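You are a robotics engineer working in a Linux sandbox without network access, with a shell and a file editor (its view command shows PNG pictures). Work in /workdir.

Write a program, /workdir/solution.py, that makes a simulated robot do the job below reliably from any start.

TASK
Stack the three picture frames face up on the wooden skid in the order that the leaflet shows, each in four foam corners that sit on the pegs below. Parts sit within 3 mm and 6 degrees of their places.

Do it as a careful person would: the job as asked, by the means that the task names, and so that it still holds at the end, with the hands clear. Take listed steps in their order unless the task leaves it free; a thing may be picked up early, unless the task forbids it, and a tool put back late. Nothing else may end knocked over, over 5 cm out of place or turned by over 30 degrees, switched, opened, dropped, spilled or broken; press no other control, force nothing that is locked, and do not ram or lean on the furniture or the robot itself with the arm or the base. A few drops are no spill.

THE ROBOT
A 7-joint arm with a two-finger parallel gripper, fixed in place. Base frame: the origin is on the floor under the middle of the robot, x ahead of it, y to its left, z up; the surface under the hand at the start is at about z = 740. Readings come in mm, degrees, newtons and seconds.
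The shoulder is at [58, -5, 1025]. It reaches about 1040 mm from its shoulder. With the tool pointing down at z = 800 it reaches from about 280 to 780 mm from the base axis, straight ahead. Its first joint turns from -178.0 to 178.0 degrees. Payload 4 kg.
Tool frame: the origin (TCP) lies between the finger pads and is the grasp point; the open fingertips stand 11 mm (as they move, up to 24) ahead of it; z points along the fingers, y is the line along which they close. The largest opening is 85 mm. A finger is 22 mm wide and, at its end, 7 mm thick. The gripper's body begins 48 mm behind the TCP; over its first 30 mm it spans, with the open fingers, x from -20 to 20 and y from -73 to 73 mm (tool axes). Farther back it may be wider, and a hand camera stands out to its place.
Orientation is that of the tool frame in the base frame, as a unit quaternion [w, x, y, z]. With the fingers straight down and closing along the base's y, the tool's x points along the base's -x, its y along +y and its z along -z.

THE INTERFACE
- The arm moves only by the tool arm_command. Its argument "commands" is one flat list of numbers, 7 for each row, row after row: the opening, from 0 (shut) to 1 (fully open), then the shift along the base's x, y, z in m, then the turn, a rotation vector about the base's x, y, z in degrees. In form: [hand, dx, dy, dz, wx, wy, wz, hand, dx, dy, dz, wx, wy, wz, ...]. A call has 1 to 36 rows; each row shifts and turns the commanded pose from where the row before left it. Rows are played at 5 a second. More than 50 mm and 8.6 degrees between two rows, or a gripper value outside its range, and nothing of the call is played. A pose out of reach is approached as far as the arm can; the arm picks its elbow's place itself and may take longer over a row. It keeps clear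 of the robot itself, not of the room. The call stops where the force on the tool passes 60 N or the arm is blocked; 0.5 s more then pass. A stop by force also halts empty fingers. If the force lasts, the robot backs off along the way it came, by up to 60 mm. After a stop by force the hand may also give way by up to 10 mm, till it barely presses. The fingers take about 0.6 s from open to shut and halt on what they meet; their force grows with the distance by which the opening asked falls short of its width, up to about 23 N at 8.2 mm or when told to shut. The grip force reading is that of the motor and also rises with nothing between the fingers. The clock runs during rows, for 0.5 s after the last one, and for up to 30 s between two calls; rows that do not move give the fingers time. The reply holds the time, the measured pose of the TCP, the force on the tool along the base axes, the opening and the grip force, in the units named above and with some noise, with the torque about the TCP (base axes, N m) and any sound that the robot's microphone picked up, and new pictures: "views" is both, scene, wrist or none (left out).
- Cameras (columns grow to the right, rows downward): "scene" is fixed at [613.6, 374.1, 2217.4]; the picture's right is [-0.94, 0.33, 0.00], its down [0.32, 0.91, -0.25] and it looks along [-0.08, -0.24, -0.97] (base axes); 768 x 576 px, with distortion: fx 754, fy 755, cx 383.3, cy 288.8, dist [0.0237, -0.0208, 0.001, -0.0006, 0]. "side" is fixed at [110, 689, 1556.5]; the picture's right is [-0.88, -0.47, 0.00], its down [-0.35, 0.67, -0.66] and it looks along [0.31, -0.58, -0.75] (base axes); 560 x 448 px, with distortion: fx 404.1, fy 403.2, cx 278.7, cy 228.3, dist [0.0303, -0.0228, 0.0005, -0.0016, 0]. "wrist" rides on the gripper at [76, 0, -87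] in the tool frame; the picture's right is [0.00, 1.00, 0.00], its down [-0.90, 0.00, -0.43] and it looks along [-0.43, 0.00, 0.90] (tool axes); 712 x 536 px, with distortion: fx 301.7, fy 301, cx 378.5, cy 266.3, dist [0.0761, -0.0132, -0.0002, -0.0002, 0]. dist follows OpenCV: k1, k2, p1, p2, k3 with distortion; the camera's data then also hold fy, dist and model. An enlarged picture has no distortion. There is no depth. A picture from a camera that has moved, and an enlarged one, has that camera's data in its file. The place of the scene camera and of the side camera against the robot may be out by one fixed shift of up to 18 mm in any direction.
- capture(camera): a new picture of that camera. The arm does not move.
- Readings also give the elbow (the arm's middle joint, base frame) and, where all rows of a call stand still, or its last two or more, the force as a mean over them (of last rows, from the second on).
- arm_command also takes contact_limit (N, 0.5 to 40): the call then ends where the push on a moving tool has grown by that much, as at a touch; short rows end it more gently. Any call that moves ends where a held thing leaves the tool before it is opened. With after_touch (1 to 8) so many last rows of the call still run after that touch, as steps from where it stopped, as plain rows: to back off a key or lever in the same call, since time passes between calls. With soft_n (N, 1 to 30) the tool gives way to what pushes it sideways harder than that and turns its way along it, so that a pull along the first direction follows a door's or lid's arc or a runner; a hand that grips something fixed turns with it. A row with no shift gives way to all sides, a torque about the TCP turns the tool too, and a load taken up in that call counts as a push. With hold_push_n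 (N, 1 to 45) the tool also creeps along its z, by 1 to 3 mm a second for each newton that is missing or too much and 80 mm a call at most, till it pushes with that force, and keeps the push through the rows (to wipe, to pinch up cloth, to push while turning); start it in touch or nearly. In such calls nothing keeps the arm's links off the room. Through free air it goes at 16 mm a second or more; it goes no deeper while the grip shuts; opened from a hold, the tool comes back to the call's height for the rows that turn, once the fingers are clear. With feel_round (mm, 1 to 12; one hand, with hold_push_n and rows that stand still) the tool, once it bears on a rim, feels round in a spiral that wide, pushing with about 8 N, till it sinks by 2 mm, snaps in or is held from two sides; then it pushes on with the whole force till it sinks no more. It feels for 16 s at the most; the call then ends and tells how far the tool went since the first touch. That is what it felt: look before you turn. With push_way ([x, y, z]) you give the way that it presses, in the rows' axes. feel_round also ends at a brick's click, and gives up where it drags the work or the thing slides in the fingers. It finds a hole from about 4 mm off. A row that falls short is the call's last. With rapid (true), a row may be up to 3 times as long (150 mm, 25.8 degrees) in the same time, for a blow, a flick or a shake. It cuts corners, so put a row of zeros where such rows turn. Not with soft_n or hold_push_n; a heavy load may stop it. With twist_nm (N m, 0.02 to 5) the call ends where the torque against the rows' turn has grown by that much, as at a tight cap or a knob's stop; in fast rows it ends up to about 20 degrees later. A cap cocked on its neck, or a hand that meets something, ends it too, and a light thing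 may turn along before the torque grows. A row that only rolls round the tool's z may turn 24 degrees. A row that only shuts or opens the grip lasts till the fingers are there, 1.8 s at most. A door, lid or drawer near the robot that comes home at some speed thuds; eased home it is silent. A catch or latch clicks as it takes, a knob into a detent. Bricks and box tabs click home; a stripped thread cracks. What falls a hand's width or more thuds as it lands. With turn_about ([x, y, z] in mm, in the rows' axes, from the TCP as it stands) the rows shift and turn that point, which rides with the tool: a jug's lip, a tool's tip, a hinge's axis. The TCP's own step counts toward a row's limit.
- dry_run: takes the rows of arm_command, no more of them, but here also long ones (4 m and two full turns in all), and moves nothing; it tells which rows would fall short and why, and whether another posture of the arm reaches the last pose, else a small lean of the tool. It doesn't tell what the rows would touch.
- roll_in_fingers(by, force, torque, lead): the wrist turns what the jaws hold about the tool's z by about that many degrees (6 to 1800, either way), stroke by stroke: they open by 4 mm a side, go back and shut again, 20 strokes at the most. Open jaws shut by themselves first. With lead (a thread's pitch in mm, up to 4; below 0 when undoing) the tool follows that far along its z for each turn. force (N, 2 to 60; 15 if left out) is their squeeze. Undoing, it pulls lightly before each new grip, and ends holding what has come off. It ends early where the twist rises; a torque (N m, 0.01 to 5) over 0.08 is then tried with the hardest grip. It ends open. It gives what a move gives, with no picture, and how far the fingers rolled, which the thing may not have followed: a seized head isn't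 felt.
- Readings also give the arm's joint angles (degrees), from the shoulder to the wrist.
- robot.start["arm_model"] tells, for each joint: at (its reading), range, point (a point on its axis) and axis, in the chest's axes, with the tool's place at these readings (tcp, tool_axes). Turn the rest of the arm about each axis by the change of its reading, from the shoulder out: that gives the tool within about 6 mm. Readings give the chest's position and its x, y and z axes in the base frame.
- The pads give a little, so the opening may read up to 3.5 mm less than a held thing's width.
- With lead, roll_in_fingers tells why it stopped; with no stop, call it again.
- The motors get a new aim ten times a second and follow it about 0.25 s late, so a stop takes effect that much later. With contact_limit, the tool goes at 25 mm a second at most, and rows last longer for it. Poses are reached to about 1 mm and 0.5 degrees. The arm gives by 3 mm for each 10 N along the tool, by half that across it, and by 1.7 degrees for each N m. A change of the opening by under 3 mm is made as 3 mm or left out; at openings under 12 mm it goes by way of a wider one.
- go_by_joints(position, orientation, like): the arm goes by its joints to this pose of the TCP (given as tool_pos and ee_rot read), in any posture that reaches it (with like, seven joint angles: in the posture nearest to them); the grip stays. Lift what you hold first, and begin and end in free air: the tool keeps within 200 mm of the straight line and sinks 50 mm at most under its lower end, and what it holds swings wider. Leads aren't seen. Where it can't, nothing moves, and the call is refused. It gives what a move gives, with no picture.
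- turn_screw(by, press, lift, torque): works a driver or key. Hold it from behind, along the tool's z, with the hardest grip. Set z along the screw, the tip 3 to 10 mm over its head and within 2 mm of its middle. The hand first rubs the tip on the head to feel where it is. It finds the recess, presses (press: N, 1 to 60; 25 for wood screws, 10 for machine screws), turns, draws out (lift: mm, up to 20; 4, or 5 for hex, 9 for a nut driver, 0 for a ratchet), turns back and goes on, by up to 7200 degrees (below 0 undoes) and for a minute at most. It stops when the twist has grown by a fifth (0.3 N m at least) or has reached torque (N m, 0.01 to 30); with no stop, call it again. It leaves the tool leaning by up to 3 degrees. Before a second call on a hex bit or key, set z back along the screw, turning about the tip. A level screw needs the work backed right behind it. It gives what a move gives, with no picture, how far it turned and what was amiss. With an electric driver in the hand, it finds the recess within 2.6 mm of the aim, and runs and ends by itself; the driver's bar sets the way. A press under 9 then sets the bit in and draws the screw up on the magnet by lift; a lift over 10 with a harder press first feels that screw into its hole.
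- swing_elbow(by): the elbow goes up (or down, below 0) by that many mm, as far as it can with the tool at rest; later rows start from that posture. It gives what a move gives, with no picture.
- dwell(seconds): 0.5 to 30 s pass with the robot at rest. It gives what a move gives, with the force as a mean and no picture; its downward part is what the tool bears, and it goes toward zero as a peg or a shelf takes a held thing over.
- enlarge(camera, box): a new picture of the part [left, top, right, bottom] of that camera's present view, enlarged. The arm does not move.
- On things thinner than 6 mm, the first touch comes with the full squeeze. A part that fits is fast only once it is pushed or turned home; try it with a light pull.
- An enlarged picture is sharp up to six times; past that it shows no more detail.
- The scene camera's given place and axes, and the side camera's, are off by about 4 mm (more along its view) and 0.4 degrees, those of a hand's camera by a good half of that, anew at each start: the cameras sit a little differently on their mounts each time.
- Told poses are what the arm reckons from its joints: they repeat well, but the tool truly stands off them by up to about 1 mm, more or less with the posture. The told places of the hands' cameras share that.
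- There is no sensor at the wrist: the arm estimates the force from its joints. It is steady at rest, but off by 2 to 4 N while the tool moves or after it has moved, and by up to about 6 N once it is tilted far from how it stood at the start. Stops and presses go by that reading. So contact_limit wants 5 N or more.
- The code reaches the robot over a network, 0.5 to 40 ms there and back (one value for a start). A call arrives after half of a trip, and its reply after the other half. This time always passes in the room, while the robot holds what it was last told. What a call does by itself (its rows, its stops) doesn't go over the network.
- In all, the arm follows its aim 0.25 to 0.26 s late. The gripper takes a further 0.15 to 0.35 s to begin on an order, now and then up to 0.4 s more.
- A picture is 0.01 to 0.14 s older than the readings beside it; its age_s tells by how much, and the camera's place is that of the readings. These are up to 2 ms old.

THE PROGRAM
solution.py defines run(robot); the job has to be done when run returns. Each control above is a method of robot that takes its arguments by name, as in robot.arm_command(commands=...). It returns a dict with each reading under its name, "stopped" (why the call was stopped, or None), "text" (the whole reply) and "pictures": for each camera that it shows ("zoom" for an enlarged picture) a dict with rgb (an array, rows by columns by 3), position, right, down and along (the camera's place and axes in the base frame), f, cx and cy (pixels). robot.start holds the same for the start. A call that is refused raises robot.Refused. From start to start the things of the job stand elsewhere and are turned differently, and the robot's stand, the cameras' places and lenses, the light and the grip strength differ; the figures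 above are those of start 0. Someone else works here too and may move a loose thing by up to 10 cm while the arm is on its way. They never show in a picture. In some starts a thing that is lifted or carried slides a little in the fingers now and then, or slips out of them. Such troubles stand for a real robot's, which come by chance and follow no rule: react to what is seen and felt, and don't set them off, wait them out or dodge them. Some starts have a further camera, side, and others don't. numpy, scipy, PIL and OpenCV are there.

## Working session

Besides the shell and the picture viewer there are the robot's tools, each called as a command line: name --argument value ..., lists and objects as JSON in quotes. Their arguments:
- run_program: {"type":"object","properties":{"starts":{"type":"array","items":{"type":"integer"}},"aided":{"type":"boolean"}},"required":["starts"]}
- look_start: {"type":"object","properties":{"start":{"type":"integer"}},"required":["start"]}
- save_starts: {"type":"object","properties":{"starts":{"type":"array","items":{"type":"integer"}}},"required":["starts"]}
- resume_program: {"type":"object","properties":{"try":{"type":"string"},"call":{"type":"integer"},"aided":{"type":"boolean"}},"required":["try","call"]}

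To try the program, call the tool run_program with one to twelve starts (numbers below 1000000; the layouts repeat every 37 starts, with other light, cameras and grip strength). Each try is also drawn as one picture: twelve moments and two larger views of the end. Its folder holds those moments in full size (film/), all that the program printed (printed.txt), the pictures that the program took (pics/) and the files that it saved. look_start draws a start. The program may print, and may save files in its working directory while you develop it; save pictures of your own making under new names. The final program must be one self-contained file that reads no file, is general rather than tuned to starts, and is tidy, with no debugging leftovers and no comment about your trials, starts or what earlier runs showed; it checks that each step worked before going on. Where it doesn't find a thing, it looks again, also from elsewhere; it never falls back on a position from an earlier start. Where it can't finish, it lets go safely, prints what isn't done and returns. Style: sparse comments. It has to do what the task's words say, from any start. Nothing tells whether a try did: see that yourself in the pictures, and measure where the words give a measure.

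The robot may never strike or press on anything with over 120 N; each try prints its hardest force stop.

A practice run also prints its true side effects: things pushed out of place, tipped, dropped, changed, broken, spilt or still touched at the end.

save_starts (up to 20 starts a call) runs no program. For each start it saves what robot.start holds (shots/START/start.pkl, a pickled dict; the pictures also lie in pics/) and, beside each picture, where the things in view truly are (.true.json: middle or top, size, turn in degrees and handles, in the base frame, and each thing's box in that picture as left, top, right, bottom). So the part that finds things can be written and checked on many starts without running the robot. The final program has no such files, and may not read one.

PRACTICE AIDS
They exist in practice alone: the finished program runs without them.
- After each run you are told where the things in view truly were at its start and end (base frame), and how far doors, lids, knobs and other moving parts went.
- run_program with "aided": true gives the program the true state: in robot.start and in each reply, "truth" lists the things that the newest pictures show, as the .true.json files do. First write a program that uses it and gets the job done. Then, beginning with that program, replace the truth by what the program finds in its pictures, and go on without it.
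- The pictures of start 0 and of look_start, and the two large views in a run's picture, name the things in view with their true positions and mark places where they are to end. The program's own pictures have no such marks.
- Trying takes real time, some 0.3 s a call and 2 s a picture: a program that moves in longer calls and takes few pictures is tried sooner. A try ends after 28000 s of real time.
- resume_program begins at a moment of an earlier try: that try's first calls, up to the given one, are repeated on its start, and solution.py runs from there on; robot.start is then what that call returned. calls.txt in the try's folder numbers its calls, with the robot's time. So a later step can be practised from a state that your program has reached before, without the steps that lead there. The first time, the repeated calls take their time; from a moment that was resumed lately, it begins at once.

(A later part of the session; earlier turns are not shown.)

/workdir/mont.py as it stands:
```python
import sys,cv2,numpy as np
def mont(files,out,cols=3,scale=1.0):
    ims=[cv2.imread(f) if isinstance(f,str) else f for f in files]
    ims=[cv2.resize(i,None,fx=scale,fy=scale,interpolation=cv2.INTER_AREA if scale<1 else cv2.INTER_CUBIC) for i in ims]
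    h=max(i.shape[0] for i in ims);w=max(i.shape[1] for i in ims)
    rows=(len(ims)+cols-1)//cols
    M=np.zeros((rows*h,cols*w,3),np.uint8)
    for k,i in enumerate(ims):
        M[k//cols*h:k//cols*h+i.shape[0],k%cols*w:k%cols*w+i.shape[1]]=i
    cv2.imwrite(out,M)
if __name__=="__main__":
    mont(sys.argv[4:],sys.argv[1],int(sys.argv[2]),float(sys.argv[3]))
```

View /workdir/v/a.png

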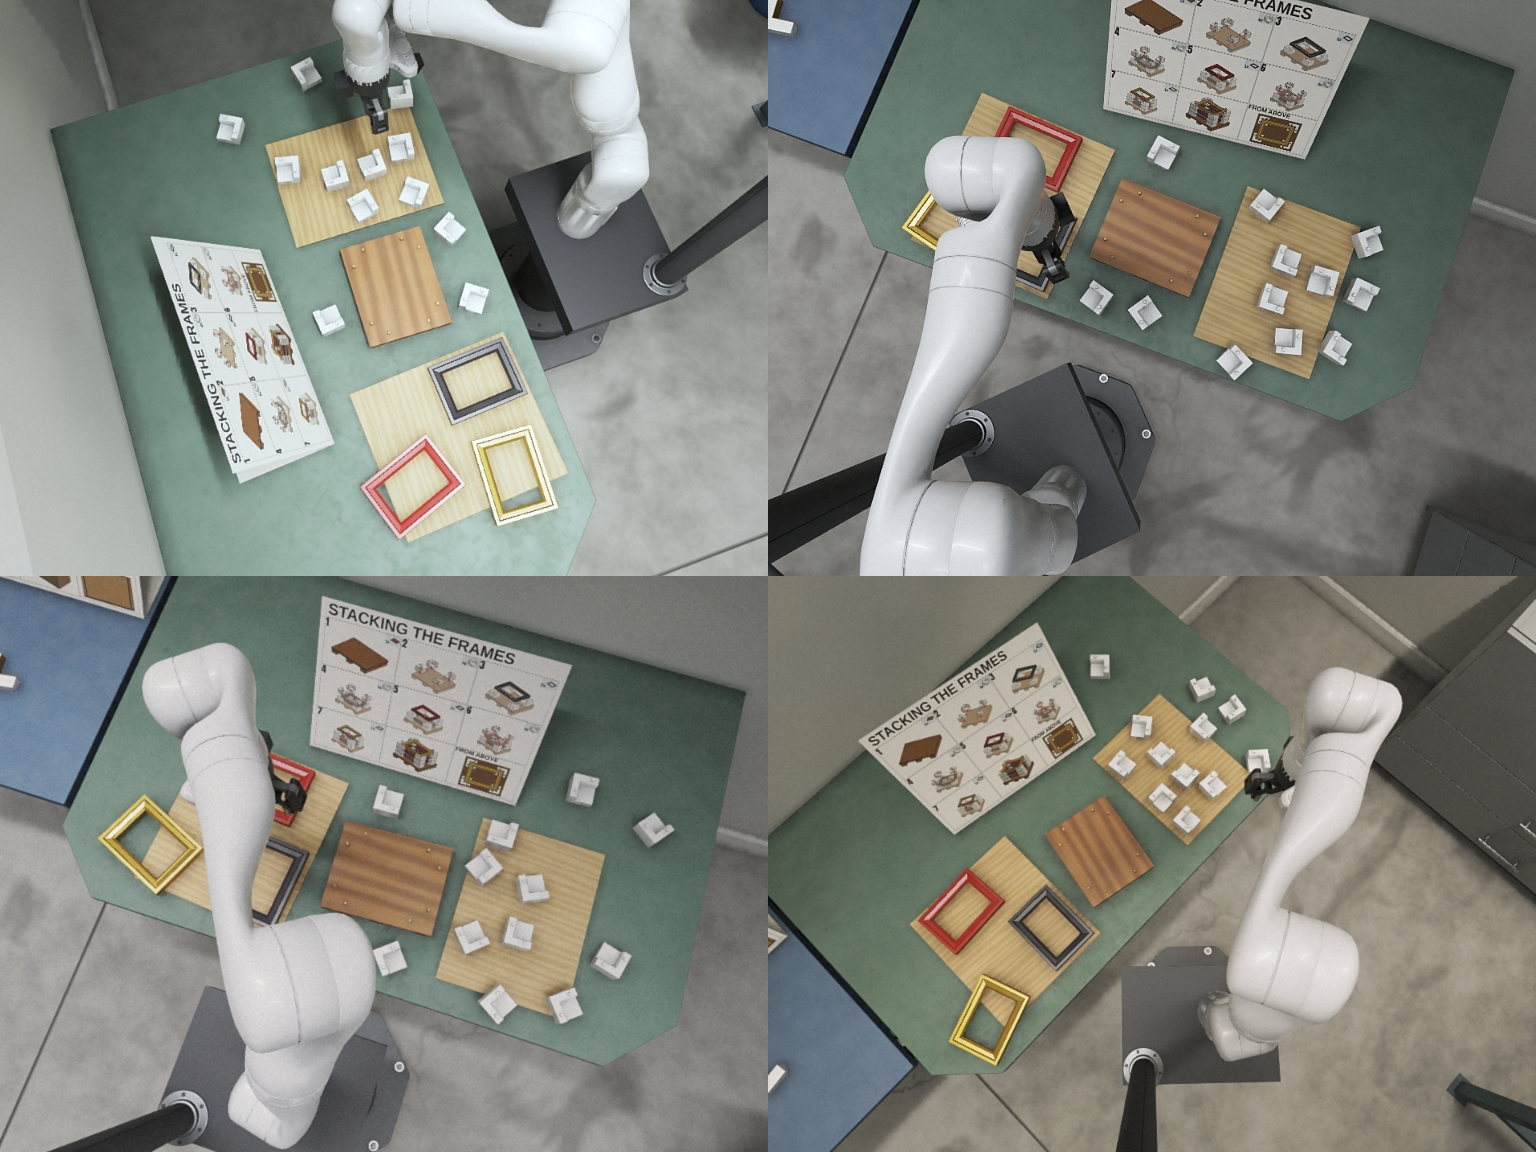

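View /workdir/v/b.png

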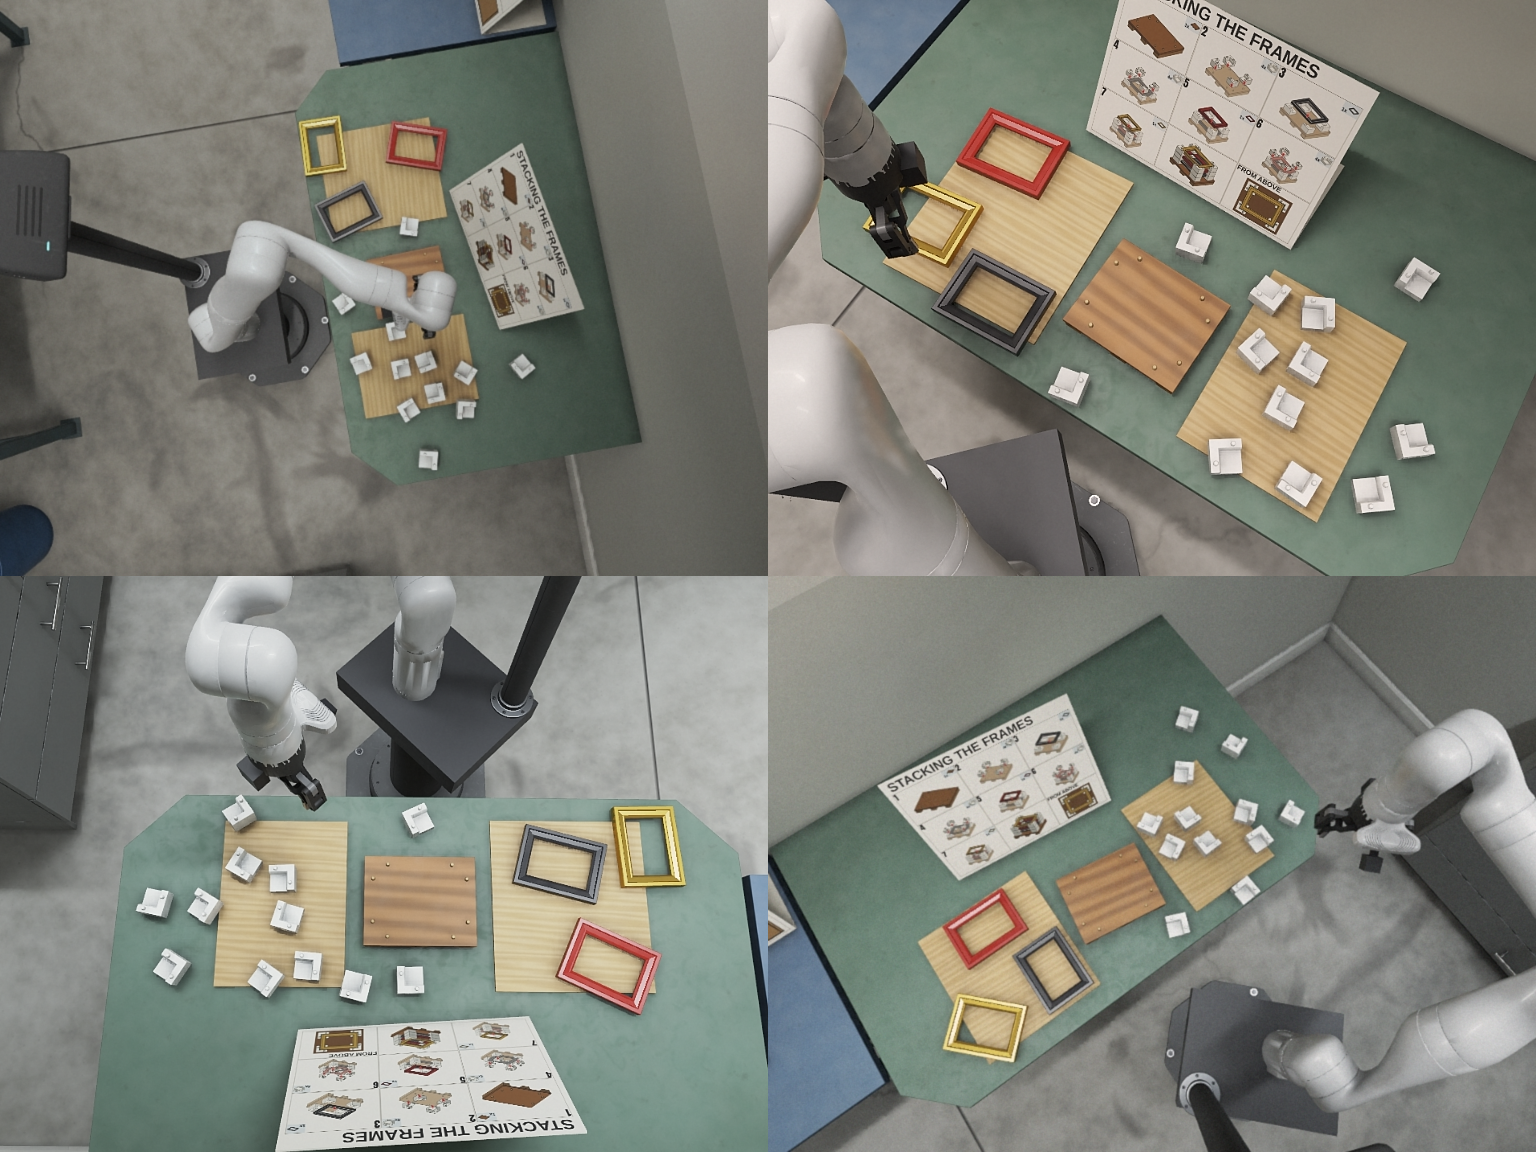

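View /workdir/v/c.png

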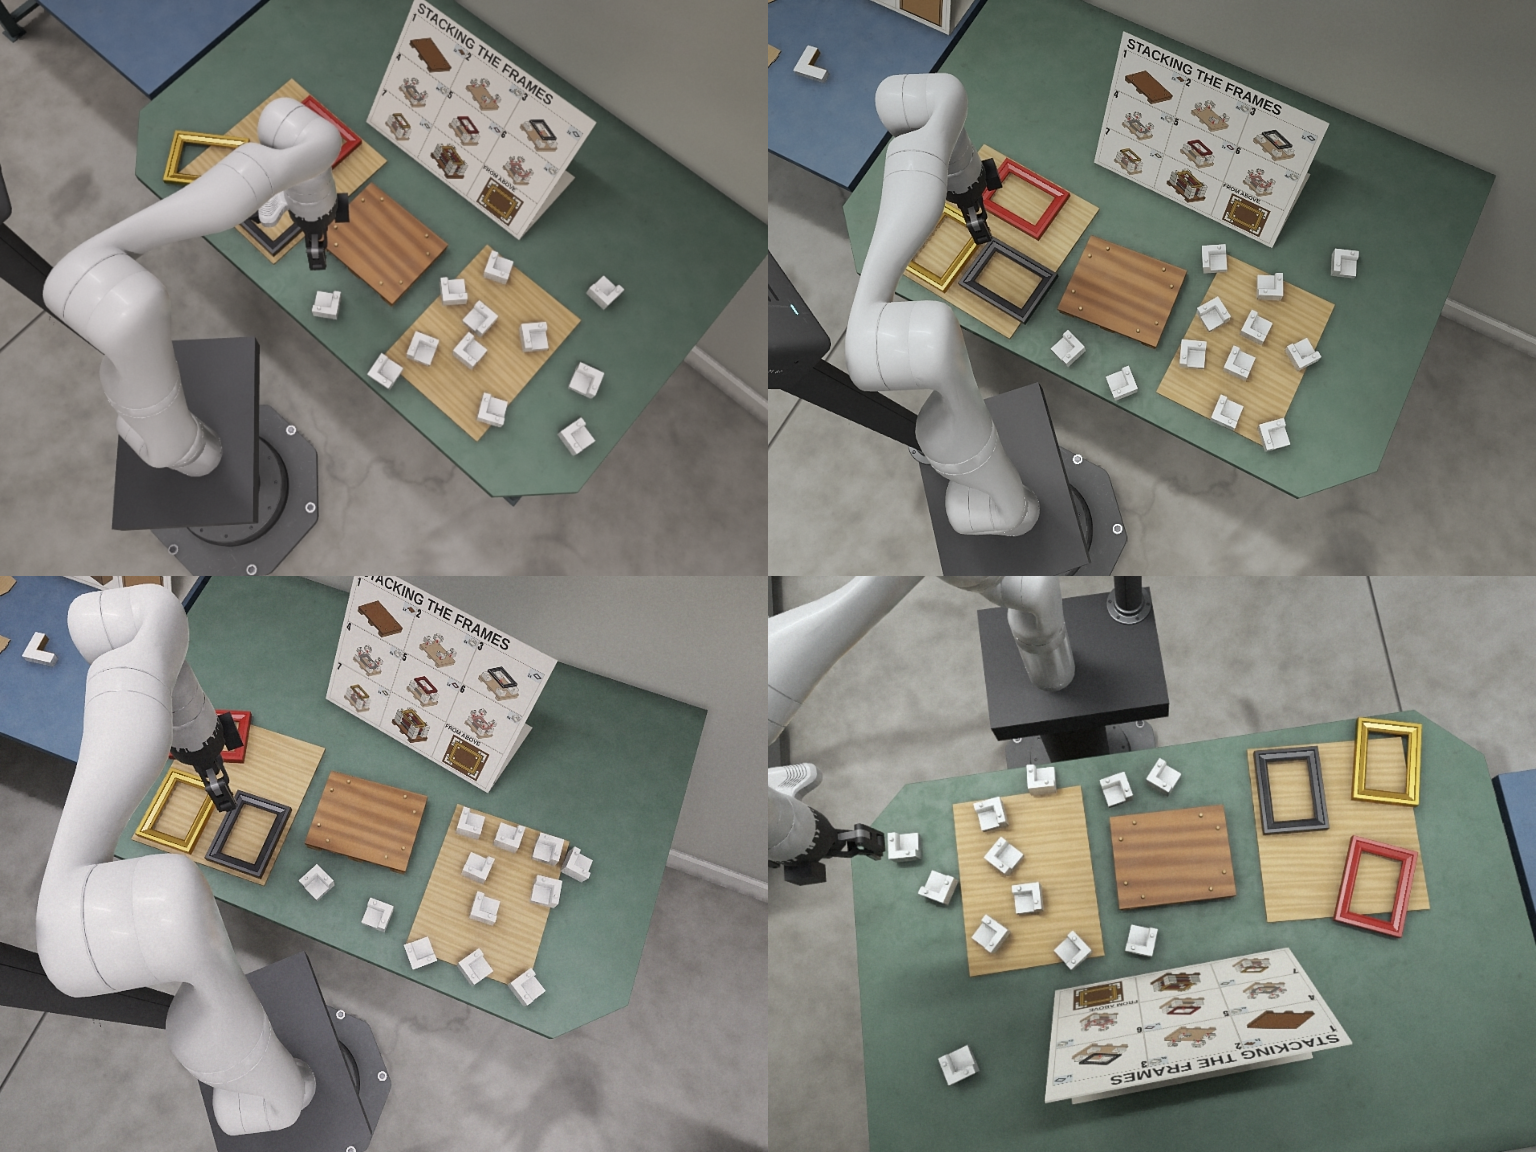

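```bash
cd /workdir; python3 - <<'E'
import json,pickle
for s in range(12):
    d=pickle.load(open(f'shots/{s}/start.pkl','rb'))
    print(s,d['tool_pos'],d['ee_rot'],d['joint angles'],d['chest position'],list(d['pictures']))
    for k,v in d['pictures'].items(): print('   ',k,v['rgb'].shape,v['position'],v['f'],v['cx'],v['cy'],v.get('dist'))
    T={}
    for c in d['pictures']:
        for t in json.load(open(f'shots/{s}/pics/000_{c}.true.json'))['things']:
            T[(t['name'],tuple(t['centre']))]=t
    for k,t in sorted(T.items()):
        if 'foam' not in t['name']: print('     ',t['name'],t['centre'],t['size'],t['yaw'],t['tilt'])
    print('      foam',[(*map(int,t['centre']),t['tilt']) for t in T.values() if 'foam' in t['name']],{tuple(t['size']) for t in T.values() if 'foam' in t['name']})
E
cat > solution.py <<'E'
import numpy as np
from scipy.spatial.transform import Rotation as Rot
def RM(q): return Rot.from_quat([q[1],q[2],q[3],q[0]]).as_matrix()
def run(robot):
    st=[robot.start]
    P=[np.array(st[0]['tool_pos']),RM(st[0]['ee_rot'])]
    D=np.diag([-1.,1,-1])
    def mv(p,R,g=1,views='wrist'):
        d=np.array(p)-P[0]; w=Rot.from_matrix(R@P[1].T).as_rotvec(degrees=True)
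        n=int(max(np.linalg.norm(d)/40,np.linalg.norm(w)/8))+1
        r=robot.arm_command(commands=[g,*(d/n/1000),*(w/n)]*n+[g,0,0,0,0,0,0]*2,views=views)
        P[0]=np.array(p,float);P[1]=R
        print(r['text']); print({k:v for k,v in r.items() if k not in('text','pictures')})
        return r
    def E(a,b): return Rot.from_euler(a,b,degrees=True).as_matrix()
    r=robot.enlarge(camera='wrist',box=[330,80,450,170])
    print(r['text'],{k:v for k,v in r['pictures']['zoom'].items() if k!='rgb'},r['pictures']['zoom']['rgb'].shape)
    mv([425,-250,880],D)
    mv([470,17,1000],D)
    mv([470,17,900],D)
    mv([560,17,1000],E('y',-30)@D)
    for y in (80,170,260):
        for x in (170,310,450):
            robot.enlarge(camera='wrist',box=[x-15,y-15,x+155,y+105])
    r=robot.enlarge(camera='scene',box=[140,220,350,490])
    print(r['text'],{k:v for k,v in r['pictures']['zoom'].items() if k!='rgb'},r['pictures']['zoom']['rgb'].shape)
    r=robot.enlarge(camera='scene',box=[330,220,460,350])
    r=robot.capture(camera='scene'); print(r['text'])
E
```

```text
0 [425.1, -258.2, 988.9] [-0.001, 0.0, 1.0, 0.0] [-20.6, 22.1, 21.2, 90.8, -8.4, 68.7, -136.6] [-0.1, -0.1, 1025.0] ['scene', 'wrist', 'side']
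    scene (576, 768, 3) [ 613.6  374.1 2217.4] 754.0 383.3 288.8 [ 0.0237 -0.0208  0.001  -0.0006  0.    ]
    wrist (536, 712, 3) [ 350.  -258.6 1075.4] 301.7 378.5 266.3 [ 0.0761 -0.0132 -0.0002 -0.0002  0.    ]
    side (448, 560, 3) [ 110.   689.  1556.5] 404.1 278.7 228.3 [ 0.0303 -0.0228  0.0005 -0.0016  0.    ]
      black picture frame [382.0, 247.0, 754.0] [160.0, 120.0, 16.0] 3.0 0
      gold picture frame [380.0, 434.0, 754.0] [160.0, 120.0, 16.0] 86.0 0
      red picture frame [567.0, 391.0, 754.0] [160.0, 120.0, 16.0] -161.0 0
      wooden skid [469.0, 17.0, 757.0] [210.0, 170.0, 34.0] -92.0 0
      foam [(330, 92, 759, 0), (492, -493, 759, 0), (616, 37, 759, 0), (358, -261, 765, 0), (324, -59, 759, 0), (429, -245, 765, 0), (508, -247, 765, 0), (476, -165, 765, 0), (367, -157, 765, 0), (596, -292, 765, 0), (317, -380, 763, 9), (684, -423, 759, 0)] {(48.0, 48.0, 38.0)}
1 [247.9, 384.0, 1052.9] [0.0, -0.001, 1.0, 0.0] [63.6, 16.6, -0.2, 85.5, 0.1, 77.9, 116.3] [-0.2, 0.0, 1024.9] ['scene', 'wrist', 'side']
    scene (576, 768, 3) [ 314.9  171.3 1878.4] 587.5 383.3 288.8 [ 0.0237 -0.0208  0.001  -0.0006  0.    ]
    wrist (536, 712, 3) [ 172.5  385.  1138.6] 301.7 378.5 266.3 [ 0.0761 -0.0132 -0.0002 -0.0002  0.    ]
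    side (448, 560, 3) [ 615.5 -395.9 1995.6] 607.2 278.7 228.3 [ 0.0303 -0.0228  0.0005 -0.0016  0.    ]
      black picture frame [198.0, 457.0, 754.0] [160.0, 120.0, 16.0] 42.0 0
      gold picture frame [78.0, 579.0, 754.0] [160.0, 120.0, 16.0] 32.0 0
      red picture frame [275.0, 630.0, 754.0] [160.0, 120.0, 16.0] -48.0 0
      wooden skid [421.0, 366.0, 757.0] [210.0, 170.0, 34.0] -47.0 0
      foam [(740, 98, 759, 0), (569, 76, 765, 0), (650, 26, 762, 7), (680, 153, 765, 0), (268, 306, 759, 0), (578, 161, 765, 0), (635, 218, 765, 0), (647, 334, 765, 0), (459, 84, 763, 7), (342, 240, 759, 0), (507, 515, 759, 0), (799, 184, 763, 7)] {(48.0, 48.0, 38.0)}
2 [443.8, 158.1, 1042.0] [0.0, -0.001, 1.0, 0.0] [-12.1, 22.0, -49.3, 88.2, 16.9, 77.6, 141.3] [-0.1, -0.0, 1024.7] ['scene', 'wrist', 'side']
    scene (576, 768, 3) [ 194.7 -108.3 1907.2] 640.2 383.3 288.8 [ 0.0237 -0.0208  0.001  -0.0006  0.    ]
    wrist (536, 712, 3) [ 368.2  157.  1127.7] 301.7 378.5 266.3 [ 0.0761 -0.0132 -0.0002 -0.0002  0.    ]
    side (448, 560, 3) [ 197.9 -666.3 1660.5] 537.4 278.7 228.3 [ 0.0303 -0.0228  0.0005 -0.0016  0.    ]
      black picture frame [377.0, 185.0, 754.0] [160.0, 120.0, 16.0] -5.0 0
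      gold picture frame [375.0, 407.0, 754.0] [160.0, 120.0, 16.0] 66.0 0
      red picture frame [555.0, 246.0, 754.0] [160.0, 120.0, 16.0] -95.0 0
      wooden skid [450.0, -37.0, 757.0] [210.0, 170.0, 34.0] -87.0 0
      foam [(391, -215, 765, 0), (309, -87, 759, 0), (593, 7, 759, 0), (697, -486, 759, 0), (293, -292, 764, 8), (423, -295, 765, 0), (513, -297, 765, 0), (523, -201, 765, 0), (326, -406, 765, 0), (732, -341, 759, 0), (595, -216, 765, 0), (430, -465, 759, 0)] {(48.0, 48.0, 38.0)}
3 [461.6, -91.8, 1062.6] [0.0, 0.0, 1.0, 0.0] [11.3, 15.1, 32.4, 87.8, -8.2, 79.5, -158.4] [-0.1, 0.0, 1024.8] ['scene', 'wrist', 'side']
    scene (576, 768, 3) [ 179.4  147.2 1898.2] 498.6 383.3 288.8 [ 0.0237 -0.0208  0.001  -0.0006  0.    ]
    wrist (536, 712, 3) [ 384.8  -92.  1148.2] 301.7 378.5 266.3 [ 0.0761 -0.0132 -0.0002 -0.0002  0.    ]
    side (448, 560, 3) [-182.9  754.7 1568.9] 375.2 278.7 228.3 [ 0.0303 -0.0228  0.0005 -0.0016  0.    ]
      black picture frame [257.0, 375.0, 754.0] [160.0, 120.0, 16.0] 44.0 0
      gold picture frame [59.0, 507.0, 753.0] [160.0, 120.0, 16.0] 154.0 3
      red picture frame [299.0, 581.0, 754.0] [160.0, 120.0, 16.0] -41.0 0
      wooden skid [433.0, 264.0, 757.0] [210.0, 170.0, 34.0] -147.0 0
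      foam [(501, 55, 765, 0), (557, 112, 765, 0), (647, -123, 762, 6), (643, 206, 765, 0), (586, -11, 765, 0), (614, 55, 765, 0), (670, 112, 765, 0), (786, -67, 759, 0), (847, 4, 759, 0), (741, 158, 765, 0), (735, 6, 765, 0), (911, 261, 759, 0)] {(48.0, 48.0, 38.0)}
4 [542.0, -43.2, 1000.9] [0.001, 0.0, 1.0, 0.0] [22.3, 29.8, 44.8, 82.6, -21.2, 76.1, -156.2] [0.1, -0.0, 1024.8] ['scene', 'wrist', 'side']
    scene (576, 768, 3) [ 439.8  -75.6 2276.7] 546.4 383.3 288.8 [ 0.0237 -0.0208  0.001  -0.0006  0.    ]
    wrist (536, 712, 3) [ 466.7  -42.1 1086.8] 301.7 378.5 266.3 [ 0.0761 -0.0132 -0.0002 -0.0002  0.    ]
    side (448, 560, 3) [  237.7 -1107.4  1622.2] 607.2 278.7 228.3 [ 0.0303 -0.0228  0.0005 -0.0016  0.    ]
      black picture frame [403.0, 265.0, 754.0] [160.0, 120.0, 16.0] -163.0 0
      gold picture frame [362.0, 464.0, 753.0] [160.0, 120.0, 16.0] -92.0 3
      red picture frame [626.0, 419.0, 754.0] [160.0, 120.0, 16.0] -19.0 0
      wooden skid [535.0, 37.0, 757.0] [210.0, 170.0, 34.0] 2.0 0
      foam [(367, -162, 765, 0), (477, -89, 765, 0), (347, 12, 759, 0), (565, 192, 763, 9), (630, -334, 763, 7), (473, -195, 765, 0), (543, -188, 765, 0), (805, -246, 759, 0), (474, -308, 765, 0), (504, -450, 759, 0), (553, -275, 765, 0), (645, -236, 765, 0)] {(48.0, 48.0, 38.0)}
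5 [60.5, 455.5, 1061.0] [0.001, 0.0, 1.0, 0.001] [90.4, 20.1, 0.8, 78.9, -0.1, 80.9, 90.4] [-0.1, 0.1, 1024.8] ['scene', 'wrist', 'side']
    scene (576, 768, 3) [ 266.2   17.  1822.7] 703.3 383.3 288.8 [ 0.0237 -0.0208  0.001  -0.0006  0.    ]
    wrist (536, 712, 3) [ -16.5  456.1 1146.6] 301.7 378.5 266.3 [ 0.0761 -0.0132 -0.0002 -0.0002  0.    ]
    side (448, 560, 3) [ 582.9 -397.4 1454.6] 507.1 278.7 228.3 [ 0.0303 -0.0228  0.0005 -0.0016  0.    ]
      black picture frame [105.0, 438.0, 754.0] [160.0, 120.0, 16.0] 138.0 0
      gold picture frame [13.0, 612.0, 754.0] [160.0, 120.0, 16.0] -38.0 0
      red picture frame [182.0, 701.0, 754.0] [160.0, 120.0, 16.0] -39.0 0
      wooden skid [340.0, 358.0, 757.0] [210.0, 170.0, 34.0] -48.0 0
      foam [(540, 343, 765, 0), (196, 273, 759, 0), (495, 256, 765, 0), (782, 313, 759, 0), (401, 112, 765, 0), (508, 161, 765, 0), (564, 218, 765, 0), (444, 460, 759, 0), (682, 70, 759, 0), (605, 292, 765, 0), (597, 10, 759, 0), (494, 50, 765, 0)] {(48.0, 48.0, 38.0)}
6 [448.2, 101.1, 1049.0] [-0.001, 0.0, 1.0, 0.0] [-29.1, 24.8, -64.4, 89.3, 22.5, 80.3, 142.8] [-0.0, 0.1, 1024.7] ['scene', 'wrist', 'side']
    scene (576, 768, 3) [ 590.9  435.6 1887.6] 611.2 383.3 288.8 [ 0.0237 -0.0208  0.001  -0.0006  0.    ]
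    wrist (536, 712, 3) [ 372.8  102.2 1135.3] 301.7 378.5 266.3 [ 0.0761 -0.0132 -0.0002 -0.0002  0.    ]
    side (448, 560, 3) [-349.8  412.4 1612.3] 430.2 278.7 228.3 [ 0.0303 -0.0228  0.0005 -0.0016  0.    ]
      black picture frame [143.0, 475.0, 754.0] [160.0, 120.0, 16.0] 120.0 0
      gold picture frame [-5.0, 571.0, 752.0] [160.0, 120.0, 16.0] -133.0 3
      red picture frame [223.0, 666.0, 754.0] [160.0, 120.0, 16.0] -70.0 0
      wooden skid [387.0, 338.0, 757.0] [210.0, 170.0, 34.0] -45.0 0
      foam [(516, -31, 764, 8), (620, 279, 765, 0), (504, 428, 759, 0), (582, 367, 762, 8), (276, 223, 759, 0), (543, 126, 765, 0), (585, 187, 765, 0), (744, -10, 759, 0), (800, 104, 759, 0), (577, 55, 765, 0), (684, 61, 762, 6), (690, 242, 765, 0)] {(48.0, 48.0, 38.0)}
7 [460.1, 4.4, 1072.7] [0.001, 0.001, 1.0, 0.0] [-48.1, 40.5, -93.5, 85.9, 40.7, 95.3, 138.0] [-0.0, -0.1, 1024.8] ['scene', 'wrist', 'side']
    scene (576, 768, 3) [ 125.3  308.  1891.8] 487.7 383.3 288.8 [ 0.0237 -0.0208  0.001  -0.0006  0.    ]
    wrist (536, 712, 3) [ 384.6    3.3 1158.4] 301.7 378.5 266.3 [ 0.0761 -0.0132 -0.0002 -0.0002  0.    ]
    side (448, 560, 3) [-702.   938.4 1595.9] 580.5 278.7 228.3 [ 0.0303 -0.0228  0.0005 -0.0016  0.    ]
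      black picture frame [151.0, 540.0, 754.0] [160.0, 120.0, 16.0] 45.0 0
      gold picture frame [4.0, 659.0, 754.0] [160.0, 120.0, 16.0] 89.0 0
      red picture frame [218.0, 716.0, 754.0] [160.0, 120.0, 16.0] -45.0 0
      wooden skid [348.0, 442.0, 757.0] [210.0, 170.0, 34.0] -54.0 0
      foam [(297, 273, 759, 0), (619, 32, 759, 0), (482, 315, 765, 0), (534, 378, 765, 0), (406, 126, 759, 0), (508, 232, 765, 0), (564, 288, 765, 0), (840, 330, 759, 0), (537, 108, 765, 0), (603, 148, 764, 9), (786, 198, 759, 0), (683, 315, 765, 0)] {(48.0, 48.0, 38.0)}
8 [312.7, 292.2, 1038.1] [0.0, -0.001, 1.0, 0.0] [43.8, 11.9, -6.4, 94.7, 1.4, 73.5, 129.6] [-0.1, 0.2, 1024.7] ['scene', 'wrist', 'side']
    scene (576, 768, 3) [ 397.3 -214.4 2169.3] 762.0 383.3 288.8 [ 0.0237 -0.0208  0.001  -0.0006  0.    ]
    wrist (536, 712, 3) [ 236.   291.1 1123.6] 301.7 378.5 266.3 [ 0.0761 -0.0132 -0.0002 -0.0002  0.    ]
    side (448, 560, 3) [ 740.2 -319.8 1613.5] 494.7 278.7 228.3 [ 0.0303 -0.0228  0.0005 -0.0016  0.    ]
      black picture frame [218.0, 478.0, 754.0] [160.0, 120.0, 16.0] 43.0 0
      gold picture frame [62.0, 603.0, 754.0] [160.0, 120.0, 16.0] -10.0 0
      red picture frame [291.0, 651.0, 754.0] [160.0, 120.0, 16.0] -47.0 0
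      wooden skid [420.0, 396.0, 757.0] [210.0, 170.0, 34.0] -45.0 0
      foam [(306, 272, 759, 0), (488, 170, 765, 0), (556, 285, 765, 0), (651, 330, 765, 0), (414, 129, 763, 8), (578, 161, 765, 0), (603, 224, 765, 0), (705, 183, 765, 0), (763, -10, 759, 0), (610, 46, 765, 0), (794, 95, 759, 0), (856, 272, 759, 0)] {(48.0, 48.0, 38.0)}
9 [171.1, 427.1, 1083.6] [0.0, 0.0, 1.0, 0.0] [76.0, 17.7, 1.0, 78.1, -0.3, 84.1, 105.0] [0.0, -0.1, 1024.7] ['scene', 'wrist', 'side']
    scene (576, 768, 3) [ 279.4 -154.4 2188.7] 762.0 383.3 288.8 [ 0.0237 -0.0208  0.001  -0.0006  0.    ]
    wrist (536, 712, 3) [  94.6  428.1 1169.6] 301.7 378.5 266.3 [ 0.0761 -0.0132 -0.0002 -0.0002  0.    ]
    side (448, 560, 3) [  772.8 -1024.9  1960.8] 607.2 278.7 228.3 [ 0.0303 -0.0228  0.0005 -0.0016  0.    ]
      black picture frame [162.0, 433.0, 754.0] [160.0, 120.0, 16.0] 131.0 0
      gold picture frame [54.0, 545.0, 754.0] [160.0, 120.0, 16.0] 41.0 0
      red picture frame [235.0, 599.0, 754.0] [160.0, 120.0, 16.0] -49.0 0
      wooden skid [373.0, 338.0, 757.0] [210.0, 170.0, 34.0] -40.0 0
      foam [(316, 160, 759, 0), (655, 255, 765, 0), (236, 258, 759, 0), (570, 345, 763, 7), (488, 44, 765, 0), (543, 126, 765, 0), (600, 182, 765, 0), (666, 106, 765, 0), (557, -23, 765, 0), (528, 234, 765, 0), (818, 255, 759, 0), (463, 170, 765, 0)] {(48.0, 48.0, 38.0)}
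10 [155.3, 433.3, 1066.3] [0.0, 0.001, 1.0, 0.0] [74.0, 18.6, -5.0, 80.3, 1.7, 81.2, 100.9] [0.1, 0.1, 1024.8] ['scene', 'wrist', 'side']
    scene (576, 768, 3) [ 238.6  -28.  1817.2] 566.6 383.3 288.8 [ 0.0237 -0.0208  0.001  -0.0006  0.    ]
    wrist (536, 712, 3) [  79.3  432.2 1152.4] 301.7 378.5 266.3 [ 0.0761 -0.0132 -0.0002 -0.0002  0.    ]
    side (448, 560, 3) [ 269.1 -677.6 1750.1] 607.2 278.7 228.3 [ 0.0303 -0.0228  0.0005 -0.0016  0.    ]
      black picture frame [141.0, 482.0, 754.0] [160.0, 120.0, 16.0] 48.0 0
      gold picture frame [27.0, 585.0, 754.0] [160.0, 120.0, 16.0] 48.0 0
      red picture frame [135.0, 733.0, 754.0] [160.0, 120.0, 16.0] -26.0 0
      wooden skid [373.0, 414.0, 757.0] [210.0, 170.0, 34.0] -39.0 0
      foam [(725, 167, 762, 7), (365, 124, 764, 10), (233, 330, 759, 0), (565, 327, 765, 0), (318, 224, 759, 0), (514, 156, 765, 0), (538, 238, 765, 0), (624, 273, 765, 0), (521, -8, 765, 0), (449, 61, 765, 0), (638, 141, 765, 0), (682, 218, 765, 0)] {(48.0, 48.0, 38.0)}
11 [457.0, -294.7, 1041.9] [-0.001, -0.003, 1.0, 0.0] [-22.0, 26.7, 24.3, 74.1, -10.7, 81.5, -134.2] [0.1, -0.1, 1024.8] ['scene', 'wrist', 'side']
    scene (576, 768, 3) [ 710.6   95.4 1924.1] 665.0 383.3 288.8 [ 0.0237 -0.0208  0.001  -0.0006  0.    ]
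    wrist (536, 712, 3) [ 382.1 -295.4 1128.3] 301.7 378.5 266.3 [ 0.0761 -0.0132 -0.0002 -0.0002  0.    ]
    side (448, 560, 3) [ 105.1  810.9 1616.8] 361.6 278.7 228.3 [ 0.0303 -0.0228  0.0005 -0.0016  0.    ]
      black picture frame [375.0, 410.0, 754.0] [160.0, 120.0, 16.0] -4.0 0
      gold picture frame [348.0, 598.0, 754.0] [160.0, 120.0, 16.0] 164.0 0
      red picture frame [575.0, 526.0, 754.0] [160.0, 120.0, 16.0] 156.0 0
      wooden skid [467.0, 172.0, 757.0] [210.0, 170.0, 34.0] -92.0 0
      foam [(326, 90, 759, 0), (315, 181, 759, 0), (768, -244, 759, 0), (608, 94, 759, 0), (373, -305, 759, 0), (421, -128, 765, 0), (503, -95, 765, 0), (607, -28, 765, 0), (339, -143, 765, 0), (457, -251, 759, 0), (284, -44, 762, 8), (556, -168, 765, 0)] {(48.0, 48.0, 38.0)}
```

run_program --starts '[0]' --aided true

```text
start 0: the program ran to its end; ended at 8 s after 17 calls; force stops 0; side effects: none; picture: runs/002_start0/film.png
truly, at the start (base frame, mm): wooden skid middle [469.0, 17.0, 757.0], turned -92.0 degrees; foam stacking corner middle [330.0, 92.0, 759.0], turned 53.0 degrees; foam stacking corner middle [492.0, -493.0, 759.0], turned 101.0 degrees; foam stacking corner middle [616.0, 37.0, 759.0], turned -174.0 degrees; foam stacking corner middle [358.0, -261.0, 765.0], turned -9.0 degrees; black picture frame middle [382.0, 247.0, 754.0], turned 3.0 degrees; foam stacking corner middle [324.0, -59.0, 759.0], turned 119.0 degrees; foam stacking corner middle [429.0, -245.0, 765.0], turned -90.0 degrees; foam stacking corner middle [508.0, -247.0, 765.0], turned -93.0 degrees; foam stacking corner middle [476.0, -165.0, 765.0], turned 11.0 degrees; red picture frame middle [567.0, 391.0, 754.0], turned -161.0 degrees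; foam stacking corner middle [367.0, -157.0, 765.0], turned -41.0 degrees; foam stacking corner middle [596.0, -292.0, 765.0], turned -13.0 degrees; foam stacking corner middle [317.0, -380.0, 763.0], turned -101.0 degrees; foam stacking corner middle [684.0, -423.0, 759.0], turned -31.0 degrees; gold picture frame middle [380.0, 434.0, 754.0], turned 86.0 degrees
truly, at the end (base frame, mm): wooden skid middle [469.0, 17.0, 757.0], turned -92.0 degrees; foam stacking corner middle [330.0, 92.0, 759.0], turned 53.0 degrees; foam stacking corner middle [492.0, -493.0, 759.0], turned 101.0 degrees; foam stacking corner middle [616.0, 37.0, 759.0], turned -174.0 degrees; foam stacking corner middle [358.0, -261.0, 765.0], turned -9.0 degrees; black picture frame middle [382.0, 247.0, 754.0], turned 3.0 degrees; foam stacking corner middle [324.0, -59.0, 759.0], turned 119.0 degrees; foam stacking corner middle [429.0, -245.0, 765.0], turned -90.0 degrees; foam stacking corner middle [508.0, -247.0, 765.0], turned -93.0 degrees; foam stacking corner middle [476.0, -165.0, 765.0], turned 11.0 degrees; red picture frame middle [567.0, 391.0, 754.0], turned -161.0 degrees; foam stacking corner middle [367.0, -157.0, 765.0], turned -41.0 degrees; foam stacking corner middle [596.0, -292.0, 765.0], turned -13.0 degrees; foam stacking corner middle [317.0, -380.0, 763.0], turned -101.0 degrees; foam stacking corner middle [684.0, -423.0, 759.0], turned -31.0 degrees; gold picture frame middle [380.0, 434.0, 754.0], turned 86.0 degrees
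.0, 759.0], 'size': [48.0, 48.0, 38.0], 'yaw': 53.0, 'tilt': 0, 'foot_top_z': [740.0, 778.0]}, {'name': 'foam stacking corner', 'centre': [492.0, -493.0, 759.0], 'size': [48.0, 48.0, 38.0], 'yaw': 101.0, 'tilt': 0, 'foot_top_z': [740.0, 778.0]}, {'name': 'foam stacking corner', 'centre': [616.0, 37.0, 759.0], 'size': [48.0, 48.0, 38.0], 'yaw': -174.0, 'tilt': 0, 'foot_top_z': [740.0, 778.0]}, {'name': 'foam stacking corner', 'centre': [358.0, -261.0, 765.0], 'size': [48.0, 48.0, 38.0], 'yaw': -9.0, 'tilt': 0, 'foot_top_z': [746.0, 784.0]}, {'name': 'black picture frame', 'centre': [382.0, 247.0, 754.0], 'size': [160.0, 120.0, 16.0], 'yaw': 3.0, 'tilt': 0, 'foot_top_z': [746.0, 762.0]}, {'name': 'foam stacking corner', 'centre': [324.0, -59.0, 759.0], 'size': [48.0, 48.0, 38.0], 'yaw': 119.0, 'tilt': 0, 'foot_top_z': [740.0, 778.0]}, {'name': 'foam stacking corner', 'centre': [429.0, -245.0, 765.0], 'size': [48.0, 48.0, 38.0], 'yaw': -90.0, 'tilt': 0, 'foot_top_z': [746.0, 784.0]}, {'name': 'foam stacking corner', 'centre': [508.0, -247.0, 765.0], 'size': [48.0, 48.0, 38.0], 'yaw': -93.0, 'tilt': 0, 'foot_top_z': [746.0, 784.0]}, {'name': 'foam stacking corner', 'centre': [476.0, -165.0, 765.0], 'size': [48.0, 48.0, 38.0], 'yaw': 11.0, 'tilt': 0, 'foot_top_z': [746.0, 784.0]}, {'name': 'red picture frame', 'centre': [567.0, 391.0, 754.0], 'size': [160.0, 120.0, 16.0], 'yaw': -161.0, 'tilt': 0, 'foot_top_z': [746.0, 762.0]}, {'name': 'foam stacking corner', 'centre': [367.0, -157.0, 765.0], 'size': [48.0, 48.0, 38.0], 'yaw': -41.0, 'tilt': 0, 'foot_top_z': [746.0, 784.0]}, {'name': 'foam stacking corner', 'centre': [596.0, -292.0, 765.0], 'size': [48.0, 48.0, 38.0], 'yaw': -13.0, 'tilt': 0, 'foot_top_z': [746.0, 784.0]}, {'name': 'foam stacking corner', 'centre': [317.0, -380.0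, 763.0], 'size': [48.0, 48.0, 38.0], 'yaw': -101.0, 'tilt': 9, 'foot_top_z': [740.0, 785.0]}, {'name': 'foam stacking corner', 'centre': [684.0, -423.0, 759.0], 'size': [48.0, 48.0, 38.0], 'yaw': -31.0, 'tilt': 0, 'foot_top_z': [740.0, 778.0]}, {'name': 'gold picture frame', 'centre': [380.0, 434.0, 754.0], 'size': [160.0, 120.0, 16.0], 'yaw': 86.0, 'tilt': 0, 'foot_top_z': [746.0, 762.0]}]}
2.14 times; it has an f, cx and cy of its own {'position': array([ 613.6,  374.1, 2217.4]), 'right': array([-0.944,  0.33 ,  0.   ]), 'down': array([ 0.3191,  0.9128, -0.2548]), 'along': array([-0.0841, -0.2405, -0.967 ]), 'f': 1613.4, 'cx': 678.9, 'cy': 147.0, 'age_s': 0.018} (576, 768, 3)
taken
```

```bash
cd /workdir; ls runs/002_start0 runs/002_start0/pics; cat runs/002_start0/calls.txt; cut -c1-900 runs/002_start0/printed.txt | head -40; cd runs/002_start0/pics; python3 ../../../mont.py ../../../v/a.png 2 1 *wrist.png
```

```text
runs/002_start0:
calls.txt
film
film.png
pics
printed.txt
solution.py

runs/002_start0/pics:
000_scene.json
000_scene.png
000_side.json
000_side.png
000_wrist.json
000_wrist.png
001_zoom.json
001_zoom.png
002_wrist.json
002_wrist.png
003_wrist.json
003_wrist.png
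004_wrist.json
004_wrist.png
006_wrist.json
006_wrist.png
007_zoom.json
007_zoom.png
008_zoom.json
008_zoom.png
009_zoom.json
009_zoom.png
010_zoom.json
010_zoom.png
011_zoom.json
011_zoom.png
012_zoom.json
012_zoom.png
013_zoom.json
013_zoom.png
014_zoom.json
014_zoom.png
015_zoom.json
015_zoom.png
016_zoom.json
016_zoom.png
017_zoom.json
017_zoom.png
018_scene.json
018_scene.png
1 0.1 s enlarge
2 1.6 s arm_command
3 4.2 s arm_command
4 5.7 s arm_command
5 7.4 s arm_command
6 7.4 s enlarge
7 7.4 s enlarge
8 7.5 s enlarge
9 7.5 s enlarge
10 7.5 s enlarge
11 7.5 s enlarge
12 7.5 s enlarge
13 7.6 s enlarge
14 7.6 s enlarge
15 7.6 s enlarge
16 7.6 s enlarge
17 7.7 s capture
6.00 times; it has an f, cx and cy of its own {'position': array([ 349.9, -258.7, 1075.4]), 'right': array([-1.7e-03,  1.0e+00,  7.0e-04]), 'down': array([0.9034, 0.0013, 0.4288]), 'along': array([ 0.4288,  0.0013, -0.9034]), 'f': 1809.1, 'cx': 287.9, 'cy': 1101.0, 'age_s': 0.028} (539, 712, 3)
clock: 1.6
tool_pos: [425.2, -249.8, 879.7]
ee_rot: [-0.001, 0.0, 1.0, 0.0]
contact_force: [-0.7, 0.7, 0.9]
mean force: [-0.45, 0.83, 0.35]
wrist_torque: [-0.19, -0.11, 0.11]
opening: 85.1
grip_force: 0.1
joint angles: [-20.7, 29.5, 19.9, 102.1, -12.5, 50.7, -133.7]
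elbow: [253.1, -79.0, 1389.8]
joints allow a turn about the tool's z of: [90.0, -360.0]
chest position: [-0.1, -0.1, 1025.0]
chest axes: [[1.0, 0.0, 0.0], [0.0, 1.0, 0.0], [0.0, 0.0, 1.0]]
{'stopped': None, 'clock': 1.6, 'tool_pos': [425.2, -249.8, 879.7], 'ee_rot': [-0.001, 0.0, 1.0, 0.0], 'contact_force': [-0.7, 0.7, 0.9], 'mean force': [-0.45, 0.83, 0.35], 'wrist_torque': [-0.19, -0.11, 0.11], 'opening': 85.1, 'grip_force': 0.1, 'joint angles': [-20.7, 29.5, 19.9, 102.1, -12.5, 50.7, -133.7], 'elbow': [253.1, -79.0, 1389.8], "joints allow a turn about the tool's z of": [90.0, -360.0], 'chest position': [-0.1, -0.1, 1025.0], 'chest axes': [[1.0, 0.0, 0.0], [0.0, 1.0, 0.0], [0.0, 0.0, 1.0]], 'truth': [{'name': 'wooden skid', 'centre': [469.0, 17.0, 757.0], 'size': [210.0, 170.0, 34.0], 'yaw': -92.0, 'tilt': 0, 'foot_top_z': [740.0, 774.0]}, {'name': 'foam stacking corner', 'centre': [330.0, 92.0, 759.0], 'size': [48.0, 48.0, 38.0], 'yaw': 53.0, 'tilt': 0, 'foot_top_z': [740.0, 778.0]}, {'name': 'foam stacking corner', 'centre': [492.0, -493.0, 759.0], 'size': [48.0, 48.0,
clock: 4.2
tool_pos: [469.7, 17.6, 1000.8]
ee_rot: [0.0, 0.0, 1.0, -0.001]
contact_force: [-0.1, -0.4, 0.0]
mean force: [-0.23, 0.26, 0.48]
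wrist_torque: [-0.22, -0.12, -0.03]
opening: 85.1
grip_force: 0.0
joint angles: [18.6, 16.7, 21.4, 96.2, -6.4, 68.3, -175.6]
elbow: [177.9, 34.0, 1426.9]
joints allow a turn about the tool's z of: [0.0, -360.0]
chest position: [-0.1, -0.1, 1025.0]
chest axes: [[1.0, 0.0, 0.0], [0.0, 1.0, 0.0], [0.0, 0.0, 1.0]]
{'stopped': None, 'clock': 4.2, 'tool_pos': [469.7, 17.6, 1000.8], 'ee_rot': [0.0, 0.0, 1.0, -0.001], 'contact_force': [-0.1, -0.4, 0.0], 'mean force': [-0.23, 0.26, 0.48], 'wrist_torque': [-0.22, -0.12, -0.03], 'opening': 85.1, 'grip_force': 0.0, 'joint angles': [18.6, 16.7, 21.4, 96.2, -6.4, 68.3, -175.6], 'elbow': [177.9, 34.0, 1426.9], "joints allow a turn about the tool's z of": [0.0, -360.0], 'chest position': [-0.1, -0.1, 1025.0], 'chest axes': [[1.0, 0.0, 0.0], [0.0, 1.0, 0.0], [0.0, 0.0, 1.0]], 'truth': [{'name': 'wooden skid', 'centre': [469.0, 17.0, 757.0], 'size': [210.0, 170.0, 34.0], 'yaw': -92.0, 'tilt': 0, 'foot_top_z': [740.0, 774.0]}, {'name': 'foam stacking corner', 'centre': [330.0, 92.0, 759.0], 'size': [48.0, 48.0, 38.0], 'yaw': 53.0, 'tilt': 0, 'foot_top_z': [740.0, 778.0]}, {'name': 'foam stacking corner', 'centre': [492.0, -493.0, 759.0], 'size': [48.0, 48.0, 38.
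clock: 5.7
tool_pos: [469.6, 17.3, 900.4]
ee_rot: [-0.001, -0.001, 1.0, 0.0]
contact_force: [0.3, 0.6, 0.7]
mean force: [0.36, 0.86, 0.12]
wrist_torque: [-0.19, 0.08, -0.05]
opening: 85.1
grip_force: 0.2
joint angles: [21.3, 24.6, 26.1, 106.8, -13.5, 51.7, -168.7]
elbow: [227.9, 59.1, 1405.8]
joints allow a turn about the tool's z of: [60.0, -360.0]
```

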